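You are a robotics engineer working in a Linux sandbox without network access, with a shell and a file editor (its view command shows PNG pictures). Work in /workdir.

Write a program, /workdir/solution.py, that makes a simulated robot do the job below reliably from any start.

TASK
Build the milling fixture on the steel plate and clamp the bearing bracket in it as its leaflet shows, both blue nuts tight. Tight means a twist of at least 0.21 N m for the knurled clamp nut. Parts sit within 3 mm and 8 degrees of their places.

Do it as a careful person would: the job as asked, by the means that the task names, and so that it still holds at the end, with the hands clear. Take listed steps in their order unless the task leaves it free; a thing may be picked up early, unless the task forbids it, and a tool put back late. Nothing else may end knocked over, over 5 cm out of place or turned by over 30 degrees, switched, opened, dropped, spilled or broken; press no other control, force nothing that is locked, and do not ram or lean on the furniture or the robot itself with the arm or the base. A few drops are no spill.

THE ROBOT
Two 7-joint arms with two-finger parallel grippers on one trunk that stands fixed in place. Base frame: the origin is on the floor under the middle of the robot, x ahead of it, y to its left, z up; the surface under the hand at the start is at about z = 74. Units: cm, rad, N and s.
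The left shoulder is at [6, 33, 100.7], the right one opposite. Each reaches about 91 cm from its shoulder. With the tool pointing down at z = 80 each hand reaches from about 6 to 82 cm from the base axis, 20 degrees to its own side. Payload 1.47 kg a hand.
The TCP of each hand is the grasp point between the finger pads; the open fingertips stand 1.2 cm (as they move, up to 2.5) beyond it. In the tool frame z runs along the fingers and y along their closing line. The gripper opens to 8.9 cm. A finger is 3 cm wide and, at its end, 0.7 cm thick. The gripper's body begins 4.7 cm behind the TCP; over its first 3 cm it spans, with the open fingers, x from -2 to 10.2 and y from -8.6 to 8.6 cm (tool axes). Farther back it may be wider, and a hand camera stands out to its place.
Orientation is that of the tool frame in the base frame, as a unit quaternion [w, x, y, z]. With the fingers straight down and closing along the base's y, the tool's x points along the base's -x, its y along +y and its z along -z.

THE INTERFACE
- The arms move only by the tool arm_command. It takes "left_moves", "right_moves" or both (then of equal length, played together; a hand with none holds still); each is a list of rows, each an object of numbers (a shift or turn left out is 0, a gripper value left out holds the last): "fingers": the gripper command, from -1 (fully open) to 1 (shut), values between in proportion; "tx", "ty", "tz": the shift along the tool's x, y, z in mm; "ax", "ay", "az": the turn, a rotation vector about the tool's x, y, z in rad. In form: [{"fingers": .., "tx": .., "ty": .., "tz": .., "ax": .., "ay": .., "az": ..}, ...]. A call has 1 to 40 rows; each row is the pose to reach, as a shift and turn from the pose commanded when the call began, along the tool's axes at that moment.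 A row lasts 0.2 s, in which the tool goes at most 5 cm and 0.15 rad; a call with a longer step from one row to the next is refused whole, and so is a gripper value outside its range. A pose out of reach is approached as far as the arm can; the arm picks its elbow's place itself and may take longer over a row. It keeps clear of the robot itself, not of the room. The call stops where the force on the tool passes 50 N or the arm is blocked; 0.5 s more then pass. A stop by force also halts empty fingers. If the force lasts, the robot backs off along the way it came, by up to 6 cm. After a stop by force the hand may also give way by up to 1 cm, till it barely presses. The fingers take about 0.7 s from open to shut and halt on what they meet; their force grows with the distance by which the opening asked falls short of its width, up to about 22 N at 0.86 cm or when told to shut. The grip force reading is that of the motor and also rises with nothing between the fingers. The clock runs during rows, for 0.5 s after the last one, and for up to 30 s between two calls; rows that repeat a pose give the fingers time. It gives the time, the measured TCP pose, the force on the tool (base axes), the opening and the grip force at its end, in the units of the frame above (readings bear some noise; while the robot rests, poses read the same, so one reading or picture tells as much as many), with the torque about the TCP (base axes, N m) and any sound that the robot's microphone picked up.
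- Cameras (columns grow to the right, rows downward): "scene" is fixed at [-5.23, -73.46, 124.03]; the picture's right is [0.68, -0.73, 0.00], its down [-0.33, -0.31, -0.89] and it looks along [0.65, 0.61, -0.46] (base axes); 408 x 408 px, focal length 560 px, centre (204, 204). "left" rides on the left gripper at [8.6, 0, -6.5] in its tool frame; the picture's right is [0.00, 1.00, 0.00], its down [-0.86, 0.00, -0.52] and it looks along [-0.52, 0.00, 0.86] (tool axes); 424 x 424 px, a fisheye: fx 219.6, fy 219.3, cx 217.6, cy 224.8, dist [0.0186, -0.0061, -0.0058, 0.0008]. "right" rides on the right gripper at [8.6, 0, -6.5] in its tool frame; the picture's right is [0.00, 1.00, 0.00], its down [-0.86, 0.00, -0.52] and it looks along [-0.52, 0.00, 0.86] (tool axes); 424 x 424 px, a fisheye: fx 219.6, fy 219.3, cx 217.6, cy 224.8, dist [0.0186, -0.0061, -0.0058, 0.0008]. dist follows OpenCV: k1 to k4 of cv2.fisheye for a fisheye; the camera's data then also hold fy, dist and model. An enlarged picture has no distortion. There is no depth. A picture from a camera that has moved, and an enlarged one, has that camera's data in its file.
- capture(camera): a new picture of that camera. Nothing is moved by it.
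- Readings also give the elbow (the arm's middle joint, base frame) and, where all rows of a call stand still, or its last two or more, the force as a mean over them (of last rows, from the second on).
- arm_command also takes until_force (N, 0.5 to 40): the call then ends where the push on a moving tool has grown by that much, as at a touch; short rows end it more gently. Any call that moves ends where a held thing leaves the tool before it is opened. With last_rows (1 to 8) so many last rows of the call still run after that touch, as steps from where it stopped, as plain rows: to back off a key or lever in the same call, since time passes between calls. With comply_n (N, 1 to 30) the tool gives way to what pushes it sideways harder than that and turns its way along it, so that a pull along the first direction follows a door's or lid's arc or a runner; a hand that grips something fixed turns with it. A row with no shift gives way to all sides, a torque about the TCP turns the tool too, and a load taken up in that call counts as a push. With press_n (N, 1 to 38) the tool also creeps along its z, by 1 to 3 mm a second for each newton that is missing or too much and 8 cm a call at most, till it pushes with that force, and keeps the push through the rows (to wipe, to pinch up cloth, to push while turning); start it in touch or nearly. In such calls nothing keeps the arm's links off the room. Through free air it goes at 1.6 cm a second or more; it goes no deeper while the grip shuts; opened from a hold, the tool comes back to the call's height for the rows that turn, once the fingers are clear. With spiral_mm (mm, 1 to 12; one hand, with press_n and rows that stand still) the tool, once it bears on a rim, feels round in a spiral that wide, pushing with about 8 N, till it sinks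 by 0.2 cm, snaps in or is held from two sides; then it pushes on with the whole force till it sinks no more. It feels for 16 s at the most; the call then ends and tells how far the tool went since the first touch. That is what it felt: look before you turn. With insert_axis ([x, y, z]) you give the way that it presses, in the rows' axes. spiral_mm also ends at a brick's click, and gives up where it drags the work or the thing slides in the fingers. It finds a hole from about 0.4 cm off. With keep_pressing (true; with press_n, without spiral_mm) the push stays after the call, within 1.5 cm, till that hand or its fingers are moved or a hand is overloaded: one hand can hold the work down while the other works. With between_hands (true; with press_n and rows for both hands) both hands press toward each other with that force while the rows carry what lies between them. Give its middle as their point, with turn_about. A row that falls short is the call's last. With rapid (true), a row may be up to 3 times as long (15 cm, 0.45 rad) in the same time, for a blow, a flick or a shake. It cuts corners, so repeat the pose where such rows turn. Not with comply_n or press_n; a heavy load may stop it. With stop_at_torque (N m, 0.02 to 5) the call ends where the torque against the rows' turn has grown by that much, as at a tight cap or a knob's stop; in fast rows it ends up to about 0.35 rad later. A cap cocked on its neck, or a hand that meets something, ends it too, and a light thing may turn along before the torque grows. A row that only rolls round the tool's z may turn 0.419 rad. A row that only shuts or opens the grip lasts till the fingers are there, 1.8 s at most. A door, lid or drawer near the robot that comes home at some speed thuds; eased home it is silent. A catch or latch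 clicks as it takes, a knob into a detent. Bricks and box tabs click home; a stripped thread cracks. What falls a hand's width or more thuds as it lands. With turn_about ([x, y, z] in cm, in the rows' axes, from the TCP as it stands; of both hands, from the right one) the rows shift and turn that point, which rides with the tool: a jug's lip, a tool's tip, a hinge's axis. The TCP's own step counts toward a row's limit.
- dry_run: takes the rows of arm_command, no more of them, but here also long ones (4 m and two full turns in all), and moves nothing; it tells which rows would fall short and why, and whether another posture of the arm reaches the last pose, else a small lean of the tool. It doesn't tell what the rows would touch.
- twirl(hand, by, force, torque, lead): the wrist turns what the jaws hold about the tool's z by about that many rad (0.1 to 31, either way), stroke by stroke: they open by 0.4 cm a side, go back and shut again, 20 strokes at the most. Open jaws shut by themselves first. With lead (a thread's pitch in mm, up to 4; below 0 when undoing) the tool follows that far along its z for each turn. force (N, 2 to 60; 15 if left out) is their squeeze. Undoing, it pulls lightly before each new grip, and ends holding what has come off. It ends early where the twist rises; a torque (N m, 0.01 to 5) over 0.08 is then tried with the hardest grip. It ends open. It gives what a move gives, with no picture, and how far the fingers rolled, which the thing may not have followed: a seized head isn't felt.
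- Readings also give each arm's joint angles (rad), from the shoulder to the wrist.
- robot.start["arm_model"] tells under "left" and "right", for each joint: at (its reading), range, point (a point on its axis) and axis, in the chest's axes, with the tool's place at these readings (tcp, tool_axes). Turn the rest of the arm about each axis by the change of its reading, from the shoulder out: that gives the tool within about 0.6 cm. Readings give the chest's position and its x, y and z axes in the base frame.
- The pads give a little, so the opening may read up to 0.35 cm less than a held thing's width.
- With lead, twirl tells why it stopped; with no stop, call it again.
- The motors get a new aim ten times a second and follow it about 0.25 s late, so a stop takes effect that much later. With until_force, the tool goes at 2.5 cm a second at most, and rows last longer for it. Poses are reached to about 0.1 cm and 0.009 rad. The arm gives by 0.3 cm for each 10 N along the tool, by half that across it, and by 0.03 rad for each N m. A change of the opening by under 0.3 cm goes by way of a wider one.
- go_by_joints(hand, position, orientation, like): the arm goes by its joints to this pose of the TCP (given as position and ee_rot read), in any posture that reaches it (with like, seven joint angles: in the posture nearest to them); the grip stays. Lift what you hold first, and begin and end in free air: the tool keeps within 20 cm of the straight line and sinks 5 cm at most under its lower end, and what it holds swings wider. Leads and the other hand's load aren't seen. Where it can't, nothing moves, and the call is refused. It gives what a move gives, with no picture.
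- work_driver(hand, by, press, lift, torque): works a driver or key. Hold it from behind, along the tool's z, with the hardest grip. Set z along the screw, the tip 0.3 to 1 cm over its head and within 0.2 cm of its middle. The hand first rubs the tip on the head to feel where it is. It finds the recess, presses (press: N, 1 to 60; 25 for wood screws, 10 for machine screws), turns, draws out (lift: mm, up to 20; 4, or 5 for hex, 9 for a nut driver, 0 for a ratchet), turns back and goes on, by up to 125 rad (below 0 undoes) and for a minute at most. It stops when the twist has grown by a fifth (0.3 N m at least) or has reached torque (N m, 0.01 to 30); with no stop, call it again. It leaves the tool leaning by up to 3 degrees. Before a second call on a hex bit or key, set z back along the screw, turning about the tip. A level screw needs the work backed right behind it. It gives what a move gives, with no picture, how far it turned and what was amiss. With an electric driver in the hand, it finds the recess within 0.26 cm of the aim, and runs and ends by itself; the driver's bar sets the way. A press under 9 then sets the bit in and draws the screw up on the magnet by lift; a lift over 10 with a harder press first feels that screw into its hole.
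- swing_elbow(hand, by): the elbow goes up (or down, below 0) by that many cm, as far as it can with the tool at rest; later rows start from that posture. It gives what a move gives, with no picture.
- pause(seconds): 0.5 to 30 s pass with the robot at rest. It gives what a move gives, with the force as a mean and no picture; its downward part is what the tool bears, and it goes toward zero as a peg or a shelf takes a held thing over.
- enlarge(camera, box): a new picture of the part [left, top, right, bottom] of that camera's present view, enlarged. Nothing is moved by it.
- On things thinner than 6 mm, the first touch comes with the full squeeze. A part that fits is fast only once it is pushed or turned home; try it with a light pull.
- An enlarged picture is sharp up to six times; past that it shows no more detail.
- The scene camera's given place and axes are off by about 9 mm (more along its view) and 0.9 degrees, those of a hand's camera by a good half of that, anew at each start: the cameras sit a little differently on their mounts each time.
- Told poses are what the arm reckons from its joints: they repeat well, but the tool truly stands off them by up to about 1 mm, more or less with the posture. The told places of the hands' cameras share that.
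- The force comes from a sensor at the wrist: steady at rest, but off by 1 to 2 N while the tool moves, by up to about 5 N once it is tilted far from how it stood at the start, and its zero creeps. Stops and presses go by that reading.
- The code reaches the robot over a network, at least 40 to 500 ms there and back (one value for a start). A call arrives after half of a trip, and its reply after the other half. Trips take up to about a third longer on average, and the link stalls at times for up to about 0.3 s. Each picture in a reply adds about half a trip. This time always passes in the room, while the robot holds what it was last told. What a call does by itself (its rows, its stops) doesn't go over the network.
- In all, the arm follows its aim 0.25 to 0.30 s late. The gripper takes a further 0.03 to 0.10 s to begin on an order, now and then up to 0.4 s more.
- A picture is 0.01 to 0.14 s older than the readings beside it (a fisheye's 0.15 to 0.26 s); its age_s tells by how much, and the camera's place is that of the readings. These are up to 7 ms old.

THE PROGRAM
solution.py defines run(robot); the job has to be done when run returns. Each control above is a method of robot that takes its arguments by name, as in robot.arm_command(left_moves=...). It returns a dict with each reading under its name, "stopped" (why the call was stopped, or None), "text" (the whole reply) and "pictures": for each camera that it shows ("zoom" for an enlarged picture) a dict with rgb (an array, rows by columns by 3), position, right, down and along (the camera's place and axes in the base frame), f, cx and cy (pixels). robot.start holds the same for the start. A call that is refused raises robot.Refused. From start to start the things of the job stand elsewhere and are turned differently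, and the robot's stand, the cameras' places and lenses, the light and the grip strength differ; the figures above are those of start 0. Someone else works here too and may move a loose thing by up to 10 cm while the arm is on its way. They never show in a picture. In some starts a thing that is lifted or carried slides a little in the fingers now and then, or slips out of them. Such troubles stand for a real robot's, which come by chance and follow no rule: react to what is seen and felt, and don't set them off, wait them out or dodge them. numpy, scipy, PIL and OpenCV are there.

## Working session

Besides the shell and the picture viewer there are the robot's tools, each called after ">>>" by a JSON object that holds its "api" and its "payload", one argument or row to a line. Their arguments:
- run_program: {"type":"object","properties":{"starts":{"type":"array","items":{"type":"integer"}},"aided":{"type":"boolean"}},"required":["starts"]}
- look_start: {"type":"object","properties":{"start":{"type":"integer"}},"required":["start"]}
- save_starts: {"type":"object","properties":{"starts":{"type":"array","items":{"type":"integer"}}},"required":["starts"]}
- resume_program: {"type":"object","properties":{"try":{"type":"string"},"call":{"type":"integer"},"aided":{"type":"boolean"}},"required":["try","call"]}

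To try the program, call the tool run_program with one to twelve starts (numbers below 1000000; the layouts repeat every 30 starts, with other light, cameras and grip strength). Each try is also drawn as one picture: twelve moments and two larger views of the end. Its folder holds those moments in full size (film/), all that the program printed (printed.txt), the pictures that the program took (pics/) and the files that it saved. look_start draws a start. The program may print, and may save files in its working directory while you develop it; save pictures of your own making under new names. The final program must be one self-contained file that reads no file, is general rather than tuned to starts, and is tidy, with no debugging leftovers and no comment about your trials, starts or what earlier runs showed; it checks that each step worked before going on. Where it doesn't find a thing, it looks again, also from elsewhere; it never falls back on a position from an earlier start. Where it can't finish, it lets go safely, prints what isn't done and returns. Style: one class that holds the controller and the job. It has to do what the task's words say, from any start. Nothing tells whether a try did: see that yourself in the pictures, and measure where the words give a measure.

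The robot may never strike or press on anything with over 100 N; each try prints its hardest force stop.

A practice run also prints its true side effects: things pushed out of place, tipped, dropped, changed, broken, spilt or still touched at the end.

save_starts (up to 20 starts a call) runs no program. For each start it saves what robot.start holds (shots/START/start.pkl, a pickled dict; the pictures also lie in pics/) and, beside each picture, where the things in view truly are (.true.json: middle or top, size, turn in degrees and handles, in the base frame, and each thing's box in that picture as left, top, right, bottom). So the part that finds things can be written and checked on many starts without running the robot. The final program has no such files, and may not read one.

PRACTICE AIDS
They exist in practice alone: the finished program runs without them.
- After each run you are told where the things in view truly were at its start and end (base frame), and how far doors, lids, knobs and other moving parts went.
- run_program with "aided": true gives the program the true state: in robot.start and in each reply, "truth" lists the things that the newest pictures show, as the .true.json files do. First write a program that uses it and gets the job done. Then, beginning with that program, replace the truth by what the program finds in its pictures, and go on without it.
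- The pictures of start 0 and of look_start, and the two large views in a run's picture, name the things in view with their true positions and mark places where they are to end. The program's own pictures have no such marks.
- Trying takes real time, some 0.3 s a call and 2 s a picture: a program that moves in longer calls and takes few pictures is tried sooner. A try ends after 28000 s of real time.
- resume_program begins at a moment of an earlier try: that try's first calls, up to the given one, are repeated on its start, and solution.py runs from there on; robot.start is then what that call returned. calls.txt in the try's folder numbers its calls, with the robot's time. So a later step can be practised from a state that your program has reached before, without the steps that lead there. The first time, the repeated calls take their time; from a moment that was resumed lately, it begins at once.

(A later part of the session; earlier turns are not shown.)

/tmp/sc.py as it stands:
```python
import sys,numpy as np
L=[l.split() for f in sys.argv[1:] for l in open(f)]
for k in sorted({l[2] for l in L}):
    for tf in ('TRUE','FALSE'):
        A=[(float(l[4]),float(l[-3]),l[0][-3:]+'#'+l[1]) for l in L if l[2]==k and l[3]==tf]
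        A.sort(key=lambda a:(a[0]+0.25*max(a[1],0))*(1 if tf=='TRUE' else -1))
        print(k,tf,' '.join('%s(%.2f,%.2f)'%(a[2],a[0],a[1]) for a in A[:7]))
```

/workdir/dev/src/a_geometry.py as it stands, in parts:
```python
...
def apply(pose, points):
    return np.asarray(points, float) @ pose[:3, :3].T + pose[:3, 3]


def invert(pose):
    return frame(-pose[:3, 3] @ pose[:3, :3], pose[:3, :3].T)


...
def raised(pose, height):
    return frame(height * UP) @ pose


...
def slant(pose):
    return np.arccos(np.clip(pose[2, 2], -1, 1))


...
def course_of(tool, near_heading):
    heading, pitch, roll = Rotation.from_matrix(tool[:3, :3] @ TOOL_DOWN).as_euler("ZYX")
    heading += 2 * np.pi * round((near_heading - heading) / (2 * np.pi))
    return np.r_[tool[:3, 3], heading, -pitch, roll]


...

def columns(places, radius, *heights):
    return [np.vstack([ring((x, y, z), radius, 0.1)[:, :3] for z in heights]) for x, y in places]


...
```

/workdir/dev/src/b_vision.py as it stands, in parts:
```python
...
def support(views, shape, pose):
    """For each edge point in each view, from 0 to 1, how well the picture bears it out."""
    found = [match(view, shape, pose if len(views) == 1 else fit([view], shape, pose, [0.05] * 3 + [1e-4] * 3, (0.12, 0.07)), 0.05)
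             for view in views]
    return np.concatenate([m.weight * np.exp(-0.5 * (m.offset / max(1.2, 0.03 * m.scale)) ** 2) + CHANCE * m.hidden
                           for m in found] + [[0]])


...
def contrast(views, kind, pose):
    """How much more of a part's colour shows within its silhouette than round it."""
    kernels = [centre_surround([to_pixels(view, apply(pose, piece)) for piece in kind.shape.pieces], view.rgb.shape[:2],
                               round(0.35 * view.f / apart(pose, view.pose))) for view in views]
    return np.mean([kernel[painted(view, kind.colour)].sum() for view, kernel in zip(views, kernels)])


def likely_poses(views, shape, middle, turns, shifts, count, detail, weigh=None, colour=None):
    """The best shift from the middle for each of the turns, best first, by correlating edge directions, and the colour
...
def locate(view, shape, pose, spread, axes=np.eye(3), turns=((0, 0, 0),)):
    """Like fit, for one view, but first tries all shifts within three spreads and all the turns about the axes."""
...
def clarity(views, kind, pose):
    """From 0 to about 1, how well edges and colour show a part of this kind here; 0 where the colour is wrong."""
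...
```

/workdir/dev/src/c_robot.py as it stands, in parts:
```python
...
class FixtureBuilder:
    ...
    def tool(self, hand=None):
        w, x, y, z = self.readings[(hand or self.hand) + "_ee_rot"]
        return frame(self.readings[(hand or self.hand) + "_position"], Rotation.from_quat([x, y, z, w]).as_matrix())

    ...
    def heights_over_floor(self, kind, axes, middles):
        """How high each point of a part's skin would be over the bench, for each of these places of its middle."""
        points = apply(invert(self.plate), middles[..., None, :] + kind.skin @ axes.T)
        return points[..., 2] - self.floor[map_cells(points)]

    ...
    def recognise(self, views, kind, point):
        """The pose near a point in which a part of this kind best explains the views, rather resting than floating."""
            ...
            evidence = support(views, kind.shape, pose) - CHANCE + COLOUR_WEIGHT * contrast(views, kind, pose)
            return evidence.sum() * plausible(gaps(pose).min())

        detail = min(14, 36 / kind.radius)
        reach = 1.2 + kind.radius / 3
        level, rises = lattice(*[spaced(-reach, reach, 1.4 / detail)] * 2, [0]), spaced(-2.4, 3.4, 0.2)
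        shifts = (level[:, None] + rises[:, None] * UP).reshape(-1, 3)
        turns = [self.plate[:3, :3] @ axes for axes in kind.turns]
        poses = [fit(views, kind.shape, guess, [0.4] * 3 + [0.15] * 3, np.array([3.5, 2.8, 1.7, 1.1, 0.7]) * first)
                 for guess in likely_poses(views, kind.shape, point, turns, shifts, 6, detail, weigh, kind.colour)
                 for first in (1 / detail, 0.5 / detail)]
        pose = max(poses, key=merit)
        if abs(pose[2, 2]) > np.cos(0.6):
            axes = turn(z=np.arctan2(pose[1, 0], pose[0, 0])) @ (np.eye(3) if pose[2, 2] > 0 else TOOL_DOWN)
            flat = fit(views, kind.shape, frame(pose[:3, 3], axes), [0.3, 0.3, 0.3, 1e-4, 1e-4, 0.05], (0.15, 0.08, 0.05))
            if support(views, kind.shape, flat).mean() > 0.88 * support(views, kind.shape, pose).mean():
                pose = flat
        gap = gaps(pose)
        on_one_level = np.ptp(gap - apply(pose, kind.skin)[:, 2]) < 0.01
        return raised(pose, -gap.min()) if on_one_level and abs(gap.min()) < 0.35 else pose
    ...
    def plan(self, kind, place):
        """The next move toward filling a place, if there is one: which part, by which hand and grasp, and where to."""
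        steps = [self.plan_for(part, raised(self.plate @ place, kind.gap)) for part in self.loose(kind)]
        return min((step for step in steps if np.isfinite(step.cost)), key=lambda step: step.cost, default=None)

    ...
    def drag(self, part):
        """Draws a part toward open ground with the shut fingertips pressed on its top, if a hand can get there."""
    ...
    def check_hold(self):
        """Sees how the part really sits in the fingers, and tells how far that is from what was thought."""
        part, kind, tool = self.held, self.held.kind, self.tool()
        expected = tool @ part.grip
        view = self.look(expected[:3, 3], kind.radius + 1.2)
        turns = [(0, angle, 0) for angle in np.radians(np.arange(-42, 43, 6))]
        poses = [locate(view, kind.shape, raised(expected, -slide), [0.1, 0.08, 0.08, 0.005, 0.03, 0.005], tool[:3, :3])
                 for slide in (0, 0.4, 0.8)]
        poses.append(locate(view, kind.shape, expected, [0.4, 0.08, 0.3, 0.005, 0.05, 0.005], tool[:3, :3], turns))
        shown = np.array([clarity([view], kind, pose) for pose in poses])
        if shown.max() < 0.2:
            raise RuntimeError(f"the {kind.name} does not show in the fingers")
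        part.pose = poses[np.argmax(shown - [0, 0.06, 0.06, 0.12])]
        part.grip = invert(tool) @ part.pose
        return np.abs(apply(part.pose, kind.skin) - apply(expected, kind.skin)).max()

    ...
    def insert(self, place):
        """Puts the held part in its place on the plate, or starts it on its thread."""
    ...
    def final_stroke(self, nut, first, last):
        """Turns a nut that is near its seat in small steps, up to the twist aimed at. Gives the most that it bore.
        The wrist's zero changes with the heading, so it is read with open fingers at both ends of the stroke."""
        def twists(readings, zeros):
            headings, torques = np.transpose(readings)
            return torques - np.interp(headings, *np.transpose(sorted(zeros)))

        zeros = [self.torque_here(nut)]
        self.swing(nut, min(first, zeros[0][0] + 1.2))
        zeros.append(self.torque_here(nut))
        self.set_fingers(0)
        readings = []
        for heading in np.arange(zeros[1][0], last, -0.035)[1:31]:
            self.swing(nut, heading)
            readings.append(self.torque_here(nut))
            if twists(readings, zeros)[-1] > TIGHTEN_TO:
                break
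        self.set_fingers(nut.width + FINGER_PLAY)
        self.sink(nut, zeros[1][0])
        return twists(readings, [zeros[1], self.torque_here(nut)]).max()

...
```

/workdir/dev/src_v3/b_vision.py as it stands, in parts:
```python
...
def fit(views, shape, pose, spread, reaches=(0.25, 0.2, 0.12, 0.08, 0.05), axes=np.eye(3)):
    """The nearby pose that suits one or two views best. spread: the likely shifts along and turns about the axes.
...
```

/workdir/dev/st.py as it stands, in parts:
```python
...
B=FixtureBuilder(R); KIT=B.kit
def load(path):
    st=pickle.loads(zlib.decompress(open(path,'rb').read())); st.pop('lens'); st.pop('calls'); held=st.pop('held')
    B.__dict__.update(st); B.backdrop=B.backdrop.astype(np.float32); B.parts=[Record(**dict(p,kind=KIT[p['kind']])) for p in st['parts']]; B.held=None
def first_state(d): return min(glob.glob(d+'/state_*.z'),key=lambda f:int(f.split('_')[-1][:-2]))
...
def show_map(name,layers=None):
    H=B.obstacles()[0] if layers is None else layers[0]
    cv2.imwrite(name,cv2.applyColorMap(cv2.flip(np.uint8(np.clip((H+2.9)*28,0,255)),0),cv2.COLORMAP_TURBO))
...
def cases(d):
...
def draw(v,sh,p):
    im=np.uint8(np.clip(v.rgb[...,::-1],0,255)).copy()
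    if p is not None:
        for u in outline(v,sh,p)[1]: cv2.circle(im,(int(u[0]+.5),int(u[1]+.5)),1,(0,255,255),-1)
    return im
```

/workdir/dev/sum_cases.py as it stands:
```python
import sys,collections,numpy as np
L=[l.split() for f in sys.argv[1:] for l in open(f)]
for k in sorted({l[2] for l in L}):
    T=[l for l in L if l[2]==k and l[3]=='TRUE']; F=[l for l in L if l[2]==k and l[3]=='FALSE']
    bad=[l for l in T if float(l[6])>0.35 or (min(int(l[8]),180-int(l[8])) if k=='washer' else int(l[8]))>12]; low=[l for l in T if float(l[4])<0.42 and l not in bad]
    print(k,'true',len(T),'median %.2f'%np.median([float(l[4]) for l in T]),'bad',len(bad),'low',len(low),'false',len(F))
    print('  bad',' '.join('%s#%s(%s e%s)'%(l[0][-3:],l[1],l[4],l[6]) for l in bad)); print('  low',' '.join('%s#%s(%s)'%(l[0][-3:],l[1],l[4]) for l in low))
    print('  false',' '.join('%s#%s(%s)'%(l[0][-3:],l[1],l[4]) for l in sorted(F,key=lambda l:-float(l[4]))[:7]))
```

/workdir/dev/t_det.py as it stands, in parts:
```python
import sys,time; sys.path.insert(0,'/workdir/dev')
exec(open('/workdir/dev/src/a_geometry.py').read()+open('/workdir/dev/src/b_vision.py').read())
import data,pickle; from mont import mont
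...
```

```bash
cd /workdir; cat dev/t_cases.py; cat dev/lib.py; python3 dev/sum_cases.py /tmp/b2.txt /tmp/b3.txt; python3 /tmp/sc.py /tmp/b2.txt /tmp/b3.txt; wc -l /tmp/b2.txt /tmp/b3.txt; ls runs | tr '\n' ' '
```

```text
# t_cases.py KINDWORD PART/OF [GLOB...] : re-run recognise on recorded identify cases
import sys; sys.path.insert(0,'/workdir/dev')
from st import *
word=sys.argv[1]; part,of=map(int,sys.argv[2].split('/')); k=0
dirs=sorted(sum((glob.glob('/workdir/runs/'+g) for g in (sys.argv[3:] or ['01[34]_start*'])),[]))
for d in dirs:
    if not os.path.exists(d+'/cases.pkl'): continue
    try: load(first_state(d))
    except Exception: continue
    seen=[]
    for c in cases(d):
        if c['where']!='identify' or c['kind'].split()[-1] not in word.split(','): continue
        near=[p for p in seen if np.linalg.norm(p-c['point'])<1.5]
        if len(near)>=3: continue
        seen.append(c['point']); k+=1
        if k%of!=part: continue
        B.plate=c['plate']; V=c['get'](); kind=c['k']
        ts=[t for t in c['truth'] or [] if t['name'].split()[-1]==kind.name.split()[-1] and np.linalg.norm(np.array(t['centre'])-c['point'])<kind.radius+1.2]
        t0=time.process_time(); pose=B.recognise(V,kind,c['point']); s=clarity(V,kind,pose); cc='c %.2f e %.2f'%(contrast(V,kind,pose),support(V,kind.shape,pose).mean())
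        if ts:
            t=min(ts,key=lambda t:np.linalg.norm(np.array(t['centre'])-pose[:3,3])); e=pose[:3,3]-t['centre']
            print(d[-12:],c['n'],kind.name.split()[-1],'TRUE %.2f err %.2f dT %d T %d old %.2f'%(s,np.linalg.norm(e),abs(np.degrees(slant(pose))-t['tilt']),t['tilt'],np.linalg.norm(c['pose'][:3,3]-t['centre'])),'cpu %.1f'%(time.process_time()-t0),cc,flush=True)
        else: print(d[-12:],c['n'],kind.name.split()[-1],'FALSE %.2f'%s,np.round(apply(invert(B.plate),pose[:3,3]),1),cc,flush=True)
import glob
exec(''.join(open(f).read() for f in sorted(glob.glob('/workdir/dev/src/[abc]_*.py'))))
np.set_printoptions(precision=2,suppress=True,linewidth=200)
bracket true 17 median 0.72 bad 1 low 0 false 0
  bad t90#13(0.42 e0.74)
  low 
  false 
nut true 32 median 0.59 bad 0 low 0 false 0
  bad 
  low 
  false 
pad true 50 median 0.80 bad 0 low 0 false 18
  bad 
  low 
  false 108#6(0.36) 112#6(0.33) 118#6(0.33) 111#6(0.26) 118#7(0.25) 118#10(0.25) 112#10(0.21)
strap true 37 median 0.73 bad 0 low 0 false 0
  bad 
  low 
  false 
bracket TRUE t90#13(0.42,0.70) 108#11(0.65,0.92) 119#9(0.68,0.93) 111#10(0.71,0.82) 105#9(0.71,0.84) 117#9(0.70,0.90) t90#14(0.74,0.74)
bracket FALSE 
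nut TRUE t90#0(0.48,0.91) 126#0(0.52,0.91) 100#0(0.52,0.91) 100#1(0.53,0.88) 133#1(0.52,0.92) 120#0(0.55,0.88) 126#1(0.55,0.89)
nut FALSE 
pad TRUE 133#33(0.71,0.89) 119#6(0.72,0.91) 126#23(0.74,0.87) 108#5(0.72,0.96) 119#4(0.73,0.93) 133#4(0.74,0.92) 126#33(0.76,0.87)
pad FALSE 108#6(0.36,0.25) 111#6(0.26,0.51) 118#6(0.33,0.10) 112#6(0.33,0.08) 118#10(0.25,0.13) 112#10(0.21,0.28) 118#9(0.19,0.30)
strap TRUE t90#12(0.61,0.62) 117#8(0.64,0.69) 100#7(0.62,0.81) 130#7(0.63,0.82) 120#8(0.68,0.63) 120#73(0.69,0.62) 126#7(0.66,0.78)
strap FALSE 
   78 /tmp/b2.txt
   76 /tmp/b3.txt
  154 total
003_start8 004_start8 005_start8 006_start11 006_start17 006_start5 006_start8 007_start30 007_start36 007_start37 007_start38 007_start40 007_start43 007_start48 007_start51 007_start53 007_start55 007_start56 007_start57 008_start32 008_start44 008_start60 009_start42 009_start44 009_start47 010_start42 011_start42 012_start32 012_start42 012_start47 012_start54 013_start100 013_start103 013_start105 013_start108 013_start111 013_start112 013_start113 013_start117 013_start118 013_start119 013_start90 013_start96 014_start120 014_start126 014_start130 014_start133 014_start135 014_start138 014_start141 014_start142 014_start143 014_start147 014_start148 014_start149 
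```

```bash
cd /workdir; cat dev/tiles.py; grep "pad FALSE" /tmp/b2.txt /tmp/b3.txt | sort -k5 -r | head -8; python3 dev/tiles.py 013:108:6 013:112:6 013:118:6 013:111:6 013:90:13 013:90:14
```

```text
import sys,cv2,glob,numpy as np
# tiles.py RUN:START:N ... -> /tmp/m.png
tiles=[]
for a in sys.argv[1:]:
    r,s,n=a.split(':'); im=cv2.imread(glob.glob(f'/workdir/runs/{int(r):03d}_start{s}/o{int(n):03d}_*.jpg')[0])
    tiles+=[im[:,k:k+360] for k in range(0,im.shape[1],360)]
while len(tiles)%4: tiles.append(np.zeros_like(tiles[0]))
cv2.imwrite('/tmp/m.png',np.vstack([np.hstack(tiles[i:i+4]) for i in range(0,len(tiles),4)]))
/tmp/b2.txt:013_start108 6 pad FALSE 0.36 [-32.7 -16.1  -1. ] c 0.25 e 0.36
/tmp/b3.txt:013_start112 6 pad FALSE 0.33 [ 0.1 22.2 -1.9] c 0.08 e 0.33
/tmp/b3.txt:013_start118 6 pad FALSE 0.33 [  4.  -11.6  -1. ] c 0.10 e 0.33
/tmp/b2.txt:013_start111 6 pad FALSE 0.26 [  3.  -14.7  -1.1] c 0.51 e 0.26
/tmp/b3.txt:013_start118 10 pad FALSE 0.25 [ -4.  -11.9  -0.8] c 0.13 e 0.25
/tmp/b2.txt:013_start118 7 pad FALSE 0.25 [ -2.  -14.8  -1.1] c -0.01 e 0.25
/tmp/b3.txt:013_start112 10 pad FALSE 0.21 [ -6.6 -17.9  -0.8] c 0.28 e 0.21
/tmp/b3.txt:013_start118 8 pad FALSE 0.20 [ -2.  -15.   -1.1] c 0.14 e 0.20
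```

View /tmp/m.png

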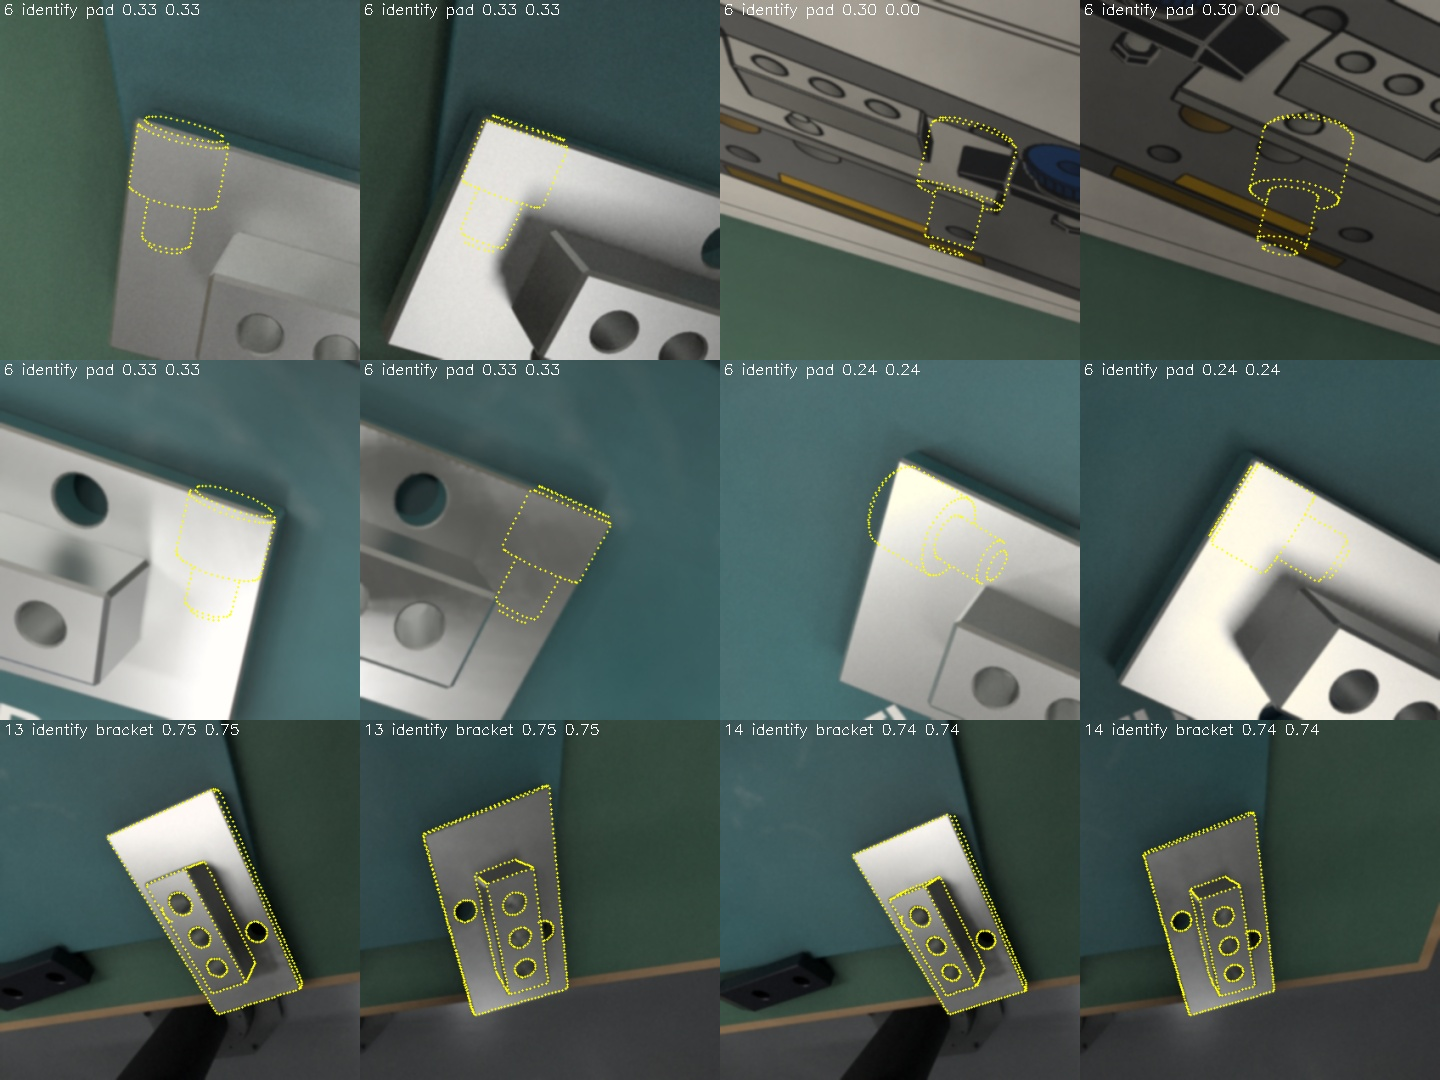

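```bash
cd /workdir; cat > /tmp/t5.py <<'E'
import sys; sys.path.insert(0,'/workdir/dev')
from st import *
d='/workdir/runs/013_start90'; load(first_state(d))
c=[c for c in cases(d) if c['n']==13][0]; B.plate=c['plate']; V=c['get'](); kind=c['k']
import st,lib
print(c['point'],c['pose'][:3,3],np.degrees(slant(c['pose'])))
old=lib.likely_poses
def lp(*a,**k):
    r=old(*a,**k)
    for p in r: print('  guess',p[:3,3],'T%.0f'%np.degrees(slant(p)),'h%.0f'%np.degrees(np.arctan2(p[1,0],p[0,0])))
    return r
lib.likely_poses=lp
pose=B.recognise(V,kind,c['point'])
print('true h',np.degrees(np.arctan2(c['pose'][1,0],c['pose'][0,0])))
for p in (pose,c['pose']): print(p[:3,3],np.degrees(slant(p)),support(V,kind.shape,p).mean(),contrast(V,kind,p),B.heights_over_floor(kind,p[:3,:3],p[:3,3]).min())
cv2.imwrite('/tmp/m.png',np.hstack([draw(v,kind.shape,pose) for v in V]))
E
python3 /tmp/t5.py; wc -l /tmp/b2.txt /tmp/b3.txt; ps aux | grep t_cases | wc -l
```

```text
[ 41.82 -39.24  75.  ] [ 42.72 -39.22  76.44] 0.00023516311307526637
  guess [ 43.44 -39.24  76.4 ] T0 h12
  guess [ 43.9  -40.17  77.2 ] T20 h12
  guess [ 43.44 -39.24  76.4 ] T0 h6
  guess [ 43.21 -39.47  77.  ] T17 h6
  guess [ 43.67 -39.94  77.  ] T20 h6
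  guess [ 44.14 -40.17  76.6 ] T180 h12
true h 9.78652404939993
[ 43.41 -39.11  76.4 ] 3.607130505921947e-05 0.4241861987145577 0.6989347 -0.11097947051644041
[ 42.72 -39.22  76.44] 0.00023516311307526637 0.7487434087253262 0.7529075 -0.07611295109863647
   85 /tmp/b2.txt
   81 /tmp/b3.txt
  166 total
3
```

```bash
cd /workdir; pkill -f t_cases.py; python3 - <<'E'
import re
p='dev/src/c_robot.py'; s=open(p).read()
s=s.replace('''        poses = [fit(views, kind.shape, guess, [0.4] * 3 + [0.15] * 3, np.array([3.5, 2.8, 1.7, 1.1, 0.7]) * first)
                 for guess in likely_poses(views, kind.shape, point, turns, shifts, 6, detail, weigh, kind.colour)
                 for first in (1 / detail, 0.5 / detail)]
''','''        guesses = likely_poses(views, kind.shape, point, turns, shifts, 6, detail, weigh, kind.colour if kind.round else None)
        poses = [fit(views, kind.shape, guess, [0.4] * 3 + [0.15] * 3, np.array([3.5, 2.8, 1.7, 1.1, 0.7]) * first)
                 for guess in guesses for first in (1 / detail, 0.5 / detail)]
''')
open(p,'w').write(s)
p='dev/src/a_geometry.py'; s=open(p).read()
s=s.replace('columns(','pillars(')
open(p,'w').write(s)
E
grep -n "pillars" dev/src/*.py; python3 /tmp/t5.py | tail -3; dev/build.sh debug; python3 /tmp/t2.py 2>&1 | head -60
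```

```text
dev/src/a_geometry.py:152:def pillars(places, radius, *heights):
dev/src/a_geometry.py:246:PEGS = pillars(WASHER_PEGS, 0.7, BOARD, -1.2)
dev/src/a_geometry.py:247:UPRIGHTS = PEGS + pillars(STUDS, 0.4, 0, STUD_TOP) + pillars(STUDS, 0.75, 0, 0.7)
dev/src/a_geometry.py:248:HOLES = pillars(PLATE_HOLES, 0.7, 0) + pillars(RACK_HOLES, 0.7, RACK)
true h 9.78652404939993
[ 42.72 -39.22  76.44] 0.00023516311307526637 0.7487434087253262 0.7529075 -0.07611295109863647
[ 42.72 -39.22  76.44] 0.00023516311307526637 0.7487434087253262 0.7529075 -0.07611295109863647
1655 /workdir/solution.py
[ 79.52 -36.83  80.13   1.     0.17  -0.  ] [72.08 -5.53 85.62  1.56  0.17  0.  ] [array([ 79.52, -36.83,  80.13,   1.  ,   0.17,  -0.  ]), array([ 79.52, -36.83,  82.88,   1.  ,   0.17,  -0.  ]), array([ 79.52, -36.83,  86.38,   1.  ,   0.17,  -0.  ]), array([72.08, -5.53, 86.38,  1.56,  0.17,  0.  ]), array([72.08, -5.53, 85.87,  1.56,  0.17,  0.  ]), array([72.08, -5.53, 85.62,  1.56,  0.17,  0.  ])]
0 0 CCCCCCCCCCCCCCCCCCCCCCC
0 3 ...........CCCCCCCCCCCC
0 5 ............CCCCC.CCCCC
0 8 S......................
0 12 SSSS...................
7 0 CCCCCCCCCCCCCCCCCCCCC.......CCC
7 3 ..........C..CCCCCCC........CCC
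7 5 .............CCCCCCC........CCC
7 8 S..............................
7 12 S..............................
[59.52  0.87 80.2   0.01 -0.17  0.  ] [72.09 -1.24 85.62 -1.56 -0.17  0.  ] [array([59.52,  0.87, 80.2 ,  0.01, -0.17,  0.  ]), array([59.52,  0.87, 82.7 ,  0.01, -0.17,  0.  ]), array([59.52,  0.87, 86.2 ,  0.01, -0.17,  0.  ]), array([72.09, -1.24, 86.2 , -1.56, -0.17,  0.  ]), array([72.09, -1.24, 85.87, -1.56, -0.17,  0.  ]), array([72.09, -1.24, 85.62, -1.56, -0.17,  0.  ])]
0 0 CCCCCCCC...CCCCCC
0 3 ...........CCCCCC
0 5 ............CCCCC
0 8 ...............SS
0 12 ...........SSSSSS
7 0 CCCCCCCCCCCCC...........CCC
7 3 ........................CCC
7 5 ........................CCC
7 8 ..........................S
7 12 ..........................S
```

```bash
cd /workdir; grep -A14 "def check_hold" dev/src_v3/c_robot.py; cat > dev/t_hold.py <<'E'
import sys; sys.path.insert(0,'/workdir/dev')
from st import *
import lib
part,of=map(int,sys.argv[1].split('/'))
for d in sorted(glob.glob('/workdir/runs/014_start*'))[part::of]:
    load(first_state(d)); C=[c for c in cases(d) if c['where']=='check_hold']; groups={}
    for c in C: groups.setdefault(str(c['views'][0]['key']),[]).append(c)
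    for g in groups.values():
        c=g[0]; V=c['get'](); kind=c['k']; tool=V[0].tool
        ts=[t for t in c['truth'] or [] if t['name'].split()[-1]==kind.name.split()[-1]]
        if not ts: continue
        t=min(ts,key=lambda t:np.linalg.norm(np.array(t['centre'])-c['pose'][:3,3]))
        p=Record(kind=kind,grip=invert(tool)@c['pose'],pose=None); B.held=p; B.tool=lambda hand=None: tool; B.look=lambda *a: V[0]
        try: r=B.check_hold()
        except RuntimeError as e: print(d[-3:],c['n'],kind.name,e); continue
        e=p.pose[:3,3]-t['centre']; olds=[np.linalg.norm(x['pose'][:3,3]-t['centre']) for x in g]
        print(d[-3:],c['n'],kind.name.split()[-1],'moved %.2f'%r,'err',e,'%.2f'%np.linalg.norm(e),'dT %.0f'%(np.degrees(slant(p.pose))-t['tilt']),'old',np.round(olds,2),'shown %.2f'%clarity(V,kind,p.pose),'BAD' if np.linalg.norm(e)>0.25 else '',flush=True)
E
(python3 dev/t_hold.py 0/2 > /tmp/h0.txt & python3 dev/t_hold.py 1/2 > /tmp/h1.txt; wait); cat /tmp/h0.txt /tmp/h1.txt | wc -l; cat /tmp/h0.txt /tmp/h1.txt | awk '$5>0.2 || /BAD/ || /does not/'
```

```text
    def check_hold(self):
        """Sees how the part really sits in the fingers, and tells how far that is from what was thought."""
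        part, kind, tool = self.held, self.held.kind, self.tool()
        expected = tool @ part.grip
        view = self.look(expected[:3, 3], kind.radius + 1.2)
        turns = [(0, angle, 0) for angle in np.radians(np.arange(-42, 43, 6))]
        near = locate(view, kind.shape, expected, [0.1, 0.08, 0.08, 0.005, 0.03, 0.005], tool[:3, :3])
        far = locate(view, kind.shape, expected, [0.4, 0.08, 0.3, 0.005, 0.05, 0.005], tool[:3, :3], turns)
        shown = [clarity([view], kind, pose) for pose in (near, far)]
        if max(shown) < 0.2:
            raise RuntimeError(f"the {kind.name} does not show in the fingers")
        part.pose = far if shown[1] > max(shown[0] + 0.08, STILL_THERE) else near
        part.grip = invert(tool) @ part.pose
        return np.abs(apply(part.pose, kind.skin) - apply(expected, kind.skin)).max()

223
130 29 pin moved 0.47 err [-0.15 -0.04 -0.45] 0.48 dT 1 old [0.14 0.14] shown 0.55 BAD
130 39 pin moved 0.35 err [ 0.07  0.02 -0.23] 0.24 dT -2 old [0.12 0.08] shown 0.59 
130 75 nut moved 0.04 err [0.07 0.23 0.07] 0.25 dT -1 old [0.21 0.32] shown 0.78 BAD
130 79 nut moved 0.00 err [0.07 0.15 0.2 ] 0.26 dT -1 old [0.26 0.26] shown 0.80 BAD
130 81 nut moved 0.02 err [0.02 0.18 0.31] 0.36 dT 0 old [0.37 0.33] shown 0.78 BAD
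130 83 nut moved 0.02 err [0.12 0.17 0.29] 0.36 dT -0 old [0.38 0.34] shown 0.78 BAD
135 19 pad moved 0.01 err [-0.05  0.26  0.06] 0.27 dT -1 old [0.27 0.27] shown 0.84 BAD
135 29 pad moved 0.01 err [ 0.06  0.25 -0.01] 0.25 dT -0 old [0.25 0.25] shown 0.80 BAD
135 41 pin moved 0.01 err [-0.    0.28  0.11] 0.30 dT 0 old [0.29 0.32] shown 0.60 BAD
135 53 bracket moved 0.02 err [ 0.06  0.29 -0.03] 0.30 dT -0 old [0.29 0.29] shown 0.73 BAD
135 69 washer moved 0.80 err [-0.29 -0.37 -0.21] 0.51 dT 5 old [0.34 0.14] shown 0.59 BAD
135 73 washer moved 0.03 err [ 0.21 -0.03  0.37] 0.43 dT -4 old [0.4  0.49] shown 0.71 BAD
135 75 washer moved 0.03 err [0.21 0.04 0.36] 0.42 dT -5 old [0.38 0.48] shown 0.72 BAD
135 77 washer moved 0.02 err [0.09 0.2  0.33] 0.40 dT -5 old [0.37 0.41] shown 0.71 BAD
135 79 washer moved 0.01 err [0.17 0.07 0.45] 0.48 dT -4 old [0.47 0.51] shown 0.74 BAD
141 77 nut moved 0.34 err [-0.07 -0.09  0.26] 0.28 dT 1 old [0.24 0.29] shown 0.89 BAD
141 79 nut moved 0.02 err [ 0.01 -0.03  0.31] 0.32 dT 0 old [0.34 0.3 ] shown 0.85 BAD
143 15 pad moved 0.01 err [0.24 0.04 0.08] 0.26 dT -1 old [0.26 0.27] shown 0.89 BAD
143 24 pad moved 0.01 err [ 0.29 -0.11  0.1 ] 0.32 dT 0 old [0.32 0.32] shown 0.95 BAD
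143 36 pad moved 0.01 err [ 0.24 -0.1   0.08] 0.28 dT 0 old [0.27 0.28] shown 0.94 BAD
143 40 pad moved 0.01 err [ 0.29 -0.06 -0.  ] 0.30 dT -2 old [0.29 0.29] shown 0.84 BAD
143 48 pin moved 0.01 err [ 0.25 -0.02 -0.01] 0.25 dT -1 old [0.25 0.25] shown 0.52 BAD
143 52 post moved 0.01 err [0.28 0.   0.  ] 0.28 dT 0 old [0.28 0.4 ] shown 0.63 BAD
143 80 nut moved 0.01 err [0.37 0.01 0.12] 0.39 dT -0 old [0.37 0.4 ] shown 0.84 BAD
143 82 nut moved 0.21 err [0.32 0.03 0.11] 0.34 dT -0 old [0.29 0.37] shown 0.81 BAD
143 84 nut moved 0.02 err [0.31 0.03 0.11] 0.33 dT 0 old [0.31 0.35] shown 0.78 BAD
143 88 nut moved 0.02 err [0.37 0.04 0.14] 0.39 dT -0 old [0.37 0.41] shown 0.79 BAD
148 103 post moved 0.01 err [-0.15  0.05  0.21] 0.26 dT -0 old [0.25 0.26] shown 0.72 BAD
126 87 washer moved 0.00 err [0.12 0.06 0.32] 0.35 dT -4 old [0.35 0.34] shown 0.85 BAD
133 35 pad moved 0.04 err [0.23 0.17 0.14] 0.32 dT 0 old [0.34 0.29] shown 0.89 BAD
142 40 pin moved 0.75 err [-0.02  0.05 -0.08] 0.10 dT -1 old [0.67 1.1 ] shown 0.64 
142 42 pin moved 0.77 err [-0.03  0.1  -0.09] 0.14 dT -0 old [0.68 0.87] shown 0.59 
142 44 pin moved 0.70 err [ 0.02 -0.42  0.43] 0.60 dT 3 old [0.9  0.59] shown 0.48 BAD
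142 46 pin moved 0.45 err [0.06 0.   0.13] 0.14 dT -1 old [0.64 0.47] shown 0.60 
142 48 pin moved 0.59 err [-0.06  0.05 -0.04] 0.09 dT -0 old [0.4  0.09] shown 0.54 
142 92 nut moved 0.03 err [-0.16  0.05  0.36] 0.40 dT -2 old [0.4  0.35] shown 0.78 BAD
142 94 nut moved 0.03 err [-0.07  0.03  0.34] 0.35 dT 0 old [0.38 0.34] shown 0.82 BAD
147 36 pin moved 0.06 err [ 0.08 -0.01  0.32] 0.33 dT 1 old [0.31 0.24] shown 0.66 BAD
147 50 post moved 0.83 err [ 0.06 -0.07 -0.14] 0.17 dT 0 old [0.69 0.89] shown 0.66 
147 52 post moved 0.01 err [0.54 0.16 0.76] 0.95 dT -11 old [0.95 0.91] shown 0.52 BAD
147 54 post moved 0.02 err [0.46 0.24 0.81] 0.96 dT -11 old [0.98 0.89] shown 0.54 BAD
147 56 post moved 0.49 err [0.17 0.   0.13] 0.21 dT -1 old [0.75 0.22] shown 0.76 
149 151 nut moved 0.05 err [0.05 0.17 0.18] 0.25 dT -0 old [0.19 0.29] shown 0.85 BAD
```

```bash
cd /workdir; cat > /tmp/t6.py <<'E'
import sys; sys.path.insert(0,'/workdir/dev')
from st import *
import lib
ims=[]
for a in sys.argv[1:]:
    s,n=a.split(':'); d='/workdir/runs/014_start'+s; load(first_state(d)); c=[c for c in cases(d) if c['n']==int(n)][0]; V=c['get'](); kind=c['k']; tool=V[0].tool
    t=min([t for t in c['truth'] if t['name'].split()[-1]==kind.name.split()[-1]],key=lambda t:np.linalg.norm(np.array(t['centre'])-c['pose'][:3,3]))
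    view=V[0]; expected=c['pose']; turns = [(0, angle, 0) for angle in np.radians(np.arange(-42, 43, 6))]
    poses = [locate(view, kind.shape, raised(expected, -slide), [0.1, 0.08, 0.08, 0.005, 0.03, 0.005], tool[:3, :3]) for slide in (0, 0.4, 0.8)]
    poses.append(locate(view, kind.shape, expected, [0.4, 0.08, 0.3, 0.005, 0.05, 0.005], tool[:3, :3], turns))
    print(a,'course',course_of(tool,0))
    for p in poses: print('  ',p[:3,3]-t['centre'],'sup %.2f n %d sum %.1f con %.2f clar %.2f'%(support(V,kind.shape,p).mean(),len(support(V,kind.shape,p)),(support(V,kind.shape,p)-CHANCE).sum(),contrast(V,kind,p),clarity(V,kind,p)))
    ims.append(np.hstack([cv2.resize(draw(view,kind.shape,p),(330,330),interpolation=cv2.INTER_AREA) for p in poses]))
cv2.imwrite('/tmp/m.png',np.vstack(ims))
E
python3 /tmp/t6.py 130:29 130:39 135:69 142:40
```

```text
130:29 course [ 73.51 -14.24  82.48   0.51   0.18  -0.  ]
   [0.09 0.1  0.  ] sup 0.47 n 115 sum 30.6 con -0.01 clar 0.47
   [-0.15 -0.04 -0.45] sup 0.55 n 118 sum 41.0 con -0.01 clar 0.55
   [ 0.29  0.21 -0.76] sup 0.29 n 120 sum 10.6 con -0.00 clar 0.29
   [ 0.02  0.08 -0.12] sup 0.53 n 116 sum 38.4 con -0.01 clar 0.53
130:39 course [ 68.06 -12.48  81.69   0.34   0.9    0.01]
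   [ 0.02 -0.01  0.09] sup 0.52 n 83 sum 26.5 con -0.04 clar 0.52
   [ 0.07  0.02 -0.23] sup 0.59 n 84 sum 32.8 con -0.05 clar 0.59
   [ 0.11  0.03 -0.52] sup 0.57 n 84 sum 31.2 con -0.05 clar 0.57
   [ 0.05  0.01 -0.07] sup 0.58 n 83 sum 31.2 con -0.04 clar 0.58
135:69 course [62.67 -4.55 85.17  0.97 -0.18 -0.01]
   [-0.08 -0.06 -0.35] sup 0.45 n 185 sum 45.3 con -0.12 clar 0.45
   [-0.07 -0.05 -0.71] sup 0.29 n 185 sum 15.8 con -0.09 clar 0.29
   [ 0.01 -0.04 -1.16] sup 0.24 n 189 sum 7.8 con 0.06 clar 0.24
   [-0.29 -0.37 -0.21] sup 0.59 n 193 sum 75.4 con 0.20 clar 0.59
142:40 course [63.7  -4.16 82.56 -0.69 -0.    0.  ]
   [0.04 0.02 0.66] sup 0.35 n 118 sum 17.7 con -0.04 clar 0.35
   [ 0.18 -0.1   0.23] sup 0.59 n 120 sum 46.7 con -0.05 clar 0.59
   [-0.02  0.05 -0.08] sup 0.64 n 122 sum 54.1 con -0.05 clar 0.64
   [ 0.24 -0.16  0.34] sup 0.54 n 120 sum 40.8 con -0.05 clar 0.54
```

View /tmp/m.png

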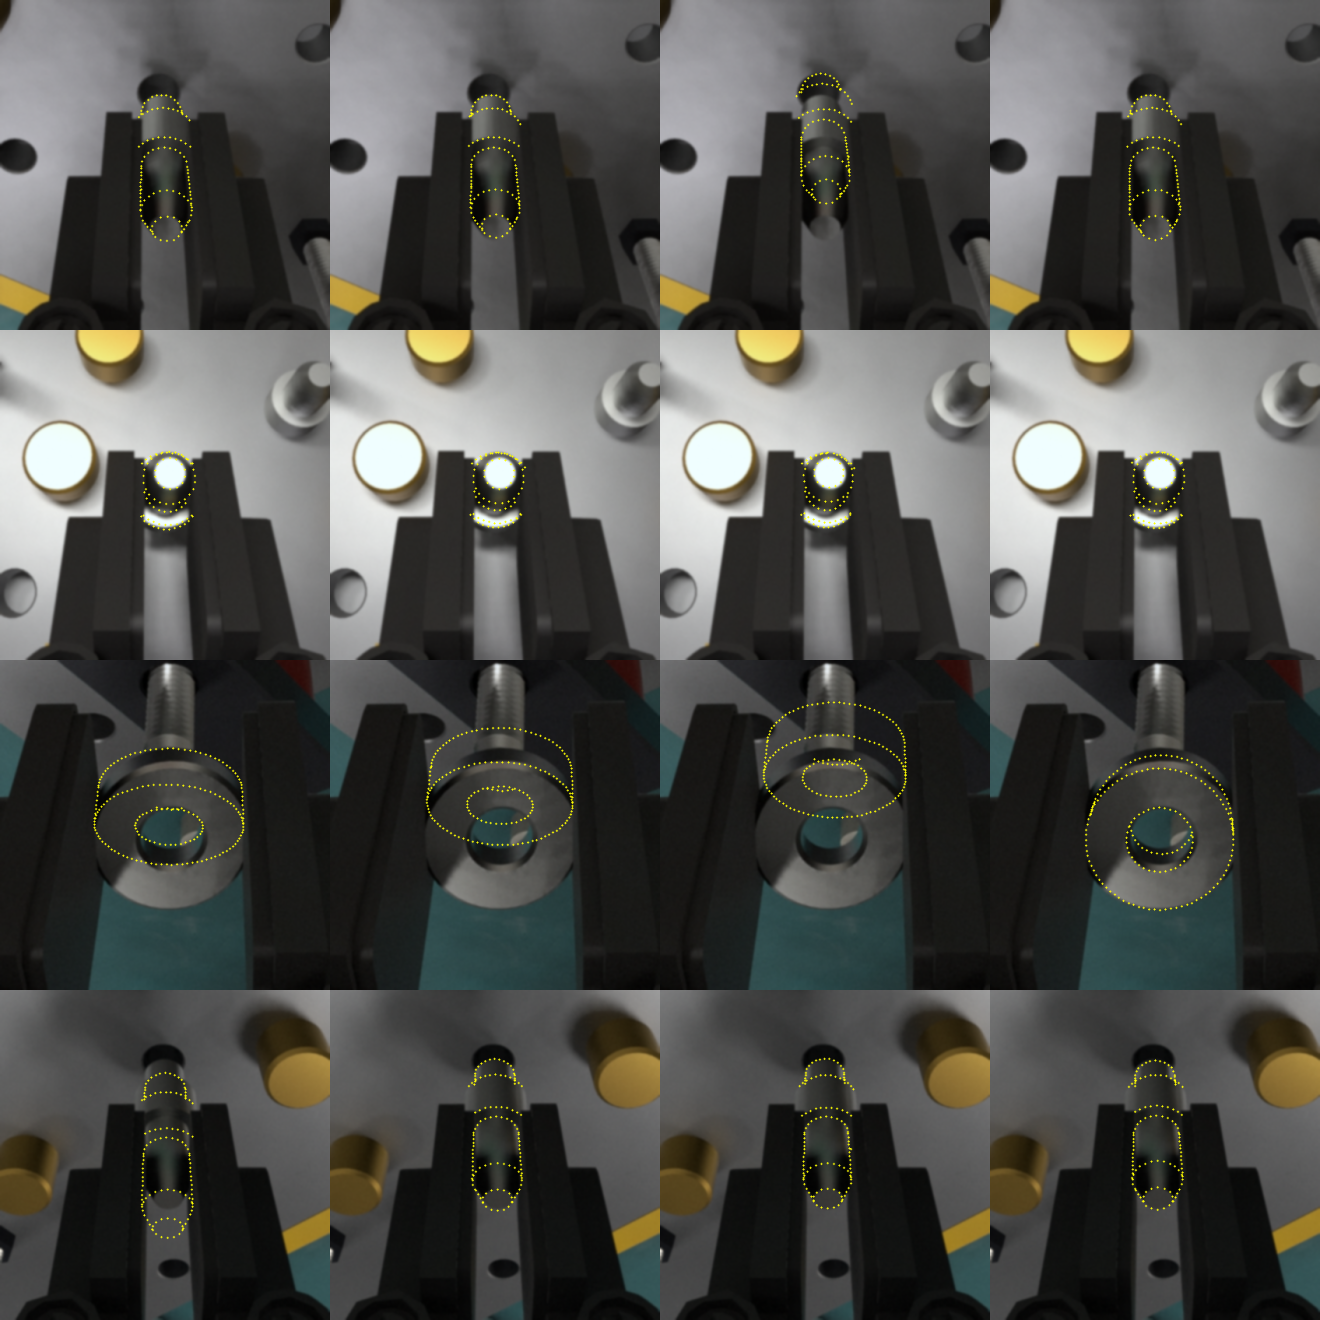

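```bash
cd /workdir; python3 - <<'E'
p='dev/src/c_robot.py'; s=open(p).read()
s=s.replace('''        part.pose = poses[np.argmax(shown - [0, 0.06, 0.06, 0.12])]
''','''        aside = np.array([np.linalg.norm((pose - expected)[:2, 3]) for pose in poses])
        part.pose = poses[np.argmax(shown - np.minimum([0, 0.06, 0.06, 0.12] + 0.3 * aside, 0.13))]
''')
s=s.replace('''        for heading in np.arange(zeros[1][0], last, -0.035)[1:31]:
''','''        for heading in np.arange(zeros[1][0], min(last, zeros[1][0] - 0.1), -0.035)[1:31]:
''')
open(p,'w').write(s)
E
ls runs/012_start47/; grep -n "shows#3[0-9]\|!!\|saved" runs/012_start47/log.txt | head -40; cat runs/012_start47/printed.txt | head
```

```text
calls.txt
cases.pkl
film
film.png
joints.txt
log.txt
o000_identify.jpg
o001_identify.jpg
o002_identify.jpg
o003_identify.jpg
o004_identify.jpg
o005_identify.jpg
o006_identify.jpg
o007_identify.jpg
o008_identify.jpg
o009_identify.jpg
o010_identify.jpg
o011_identify.jpg
o012_identify.jpg
o013_identify.jpg
o014_identify.jpg
o015_identify.jpg
o016_identify.jpg
o017_identify.jpg
o018_identify.jpg
o019_identify.jpg
o020_reach_for.jpg
o021_check_hold.jpg
o022_check_hold.jpg
o023_confirm.jpg
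o024_reach_for.jpg
o025_reach_for.jpg
o026_identify.jpg
o027_identify.jpg
o028_reach_for.jpg
o029_check_hold.jpg
o030_check_hold.jpg
o031_confirm.jpg
o032_identify.jpg
o033_identify.jpg
o034_identify.jpg
o035_identify.jpg
o036_identify.jpg
o037_identify.jpg
o038_identify.jpg
o039_identify.jpg
o040_identify.jpg
o041_identify.jpg
pics
printed.txt
solution.py
state_195.z
state_214.z
state_272.z
50:[ 279 c195] saved state 195
67:[ 313 c214] saved state 214
72:[ 325 c222] !! pick pad[71.16 13.33 76.14] T0 left cost 0.8 w1.8 tool [71.15 13.29 78.83 -0.27 -0.   -0.  ] rest - RAISED the rest pad slipped out of the fingers
74:[ 326 c224] !! search pad RAISED the hand was stopped on its way
81:[ 340 c234] !! carry [60.36  1.12 76.9 ] T0 2.0 0.0 RAISED the rest pad slipped out of the fingers
94:[ 378 c266]    shows#30 check_hold pad [60.3   1.09 78.84] T0 0.73   err [ 0.   -0.01  0.04] trueT1
99:[ 387 c272]    shows#31 confirm pad [60.36  1.01 76.92] T0 0.82   err [0.06 0.01 0.02] trueT0
103:[ 387 c272] saved state 272
104:[ 431 c312]    shows#32 identify pad [84.    9.28 74.9 ] T90 0.78   err [ 0.1  -0.02  0.  ] trueT90
107:[ 431 c312] !! plan pad [4.  0.  0.1] T0 RAISED no rest pad was found that a hand can take
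108:[ 449 c324]    shows#33 identify pad [83.99  9.29 74.9 ] T90 0.78   err [ 0.09 -0.01  0.  ] trueT90
111:[ 449 c324] !! plan pad [4.  0.  0.1] T0 RAISED no rest pad was found that a hand can take
112:[ 467 c336]    shows#34 identify pad [83.98  9.27 74.9 ] T90 0.79   err [ 0.08 -0.03  0.  ] trueT90
115:[ 467 c336] !! plan pad [4.  0.  0.1] T0 RAISED no rest pad was found that a hand can take
116:[ 486 c348]    shows#35 identify pad [83.99  9.3  74.9 ] T90 0.78   err [0.09 0.   0.  ] trueT90
119:[ 486 c348] !! plan pad [4.  0.  0.1] T0 RAISED no rest pad was found that a hand can take
120:[ 504 c360]    shows#36 identify pad [83.98  9.31 74.91] T91 0.76   err [0.08 0.01 0.01] trueT90
123:[ 504 c360] !! plan pad [4.  0.  0.1] T0 RAISED no rest pad was found that a hand can take
124:[ 522 c372]    shows#37 identify pad [83.98  9.29 74.9 ] T90 0.78   err [ 0.08 -0.01  0.  ] trueT90
127:[ 522 c372] !! plan pad [4.  0.  0.1] T0 RAISED no rest pad was found that a hand can take
128:[ 541 c384]    shows#38 identify pad [84.02  9.32 74.9 ] T90 0.78   err [0.12 0.02 0.  ] trueT90
131:[ 541 c384] !! plan pad [4.  0.  0.1] T0 RAISED no rest pad was found that a hand can take
132:[ 559 c396]    shows#39 identify pad [84.02  9.3  74.9 ] T90 0.77   err [0.12 0.   0.  ] trueT90
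135:[ 559 c396] !! plan pad [4.  0.  0.1] T0 RAISED no rest pad was found that a hand can take
139:[ 577 c408] !! plan pad [4.  0.  0.1] T0 RAISED no rest pad was found that a hand can take
143:[ 594 c420] !! plan pad [4.  0.  0.1] T0 RAISED no rest pad was found that a hand can take
Stopping: a rest pad could not be put in its place.
Not done: 1 x rest pad not in place.
Not done: 2 x locating pin not in place.
Not done: 2 x heel post not in place.
Not done: 1 x bearing bracket not in place.
Not done: 2 x clamping strap not in place.
Not done: 2 x thick washer not in place.
Not done: 2 x clamp nut not in place.
Twist measured on the nuts (N m): none.
Not done: not both nuts are tight.
```

```bash
cd /workdir; cat > /tmp/t7.py <<'E'
import sys; sys.path.insert(0,'/workdir/dev')
from st import *
d='/workdir/runs/012_start47'; load(d+'/state_272.z')
print([k for k in B.__dict__])
c=[c for c in cases(d) if c['n']==32][0]; kind=c['k']
part=Record(kind=kind,pose=c['pose'],shown=.8,placed=False,twist=0); B.parts.append(part)
print(B.plan(kind,kind.places[2]))
print('pad axis',c['pose'][:3,2],apply(invert(B.plate),c['pose'][:3,3]))
def travel(tool,hand,onward=()):
    print('travel',hand,course_of(tool,0),[course_of(o,0) for o in onward]); return False
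B.travel=travel
B.drag(part)
show_map('/tmp/m.png')
E
python3 /tmp/t7.py; python3 dev/tiles.py 012:47:32; cp /tmp/m.png /tmp/m2.png
```

```text
['robot', 'readings', 'kit', 'hand', 'commanded', 'mount', 'white', 'plate', 'bench', 'floor', 'backdrop', 'parts', 'held', 'last_seen', 'barred', 'awkward']
None
pad axis [ 0.44 -0.9  -0.  ] [-12.25  21.92  -1.9 ]
travel left [84.28  8.66 81.5  -0.4   0.5   0.  ] [array([84.28,  8.66, 78.5 , -0.4 ,  0.5 ,  0.  ]), array([80.59,  7.13, 78.5 , -0.4 ,  0.5 ,  0.  ])]
travel left [84.28  8.65 81.5  -0.2   0.5   0.  ] [array([84.28,  8.65, 78.5 , -0.2 ,  0.5 ,  0.  ]), array([80.59,  7.12, 78.5 , -0.2 ,  0.5 ,  0.  ])]
travel left [84.03  8.76 81.48 -0.4   0.6   0.  ] [array([84.03,  8.76, 78.48, -0.4 ,  0.6 ,  0.  ]), array([80.33,  7.23, 78.48, -0.4 ,  0.6 ,  0.  ])]
travel left [84.06  8.82 81.48 -0.6   0.6   0.  ] [array([84.06,  8.82, 78.48, -0.6 ,  0.6 ,  0.  ]), array([80.36,  7.28, 78.48, -0.6 ,  0.6 ,  0.  ])]
travel left [84.01  8.65 81.48  0.    0.6   0.  ] [array([84.01,  8.65, 78.48,  0.  ,  0.6 ,  0.  ]), array([80.31,  7.12, 78.48,  0.  ,  0.6 ,  0.  ])]
travel left [84.28  8.66 81.5  -0.6   0.5   0.  ] [array([84.28,  8.66, 78.5 , -0.6 ,  0.5 ,  0.  ]), array([80.59,  7.13, 78.5 , -0.6 ,  0.5 ,  0.  ])]
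travel left [84.28  8.65 81.5   0.    0.5   0.  ] [array([84.28,  8.65, 78.5 ,  0.  ,  0.5 ,  0.  ]), array([80.59,  7.12, 78.5 ,  0.  ,  0.5 ,  0.  ])]
travel left [84.01  8.71 81.48 -0.2   0.6   0.  ] [array([84.01,  8.71, 78.48, -0.2 ,  0.6 ,  0.  ]), array([80.32,  7.18, 78.48, -0.2 ,  0.6 ,  0.  ])]
travel left [84.1   8.86 81.48 -0.8   0.6  -0.  ] [array([84.1 ,  8.86, 78.48, -0.8 ,  0.6 , -0.  ]), array([80.4 ,  7.33, 78.48, -0.8 ,  0.6 , -0.  ])]
travel left [83.83  8.97 81.44 -0.6   0.7  -0.  ] [array([83.83,  8.97, 78.44, -0.6 ,  0.7 , -0.  ]), array([80.14,  7.44, 78.44, -0.6 ,  0.7 , -0.  ])]
travel left [83.73  8.65 81.44  0.    0.7   0.  ] [array([83.73,  8.65, 78.44,  0.  ,  0.7 ,  0.  ]), array([80.04,  7.12, 78.44,  0.  ,  0.7 ,  0.  ])]
travel left [84.01  8.59 81.48  0.2   0.6   0.  ] [array([84.01,  8.59, 78.48,  0.2 ,  0.6 ,  0.  ]), array([80.32,  7.06, 78.48,  0.2 ,  0.6 ,  0.  ])]
```

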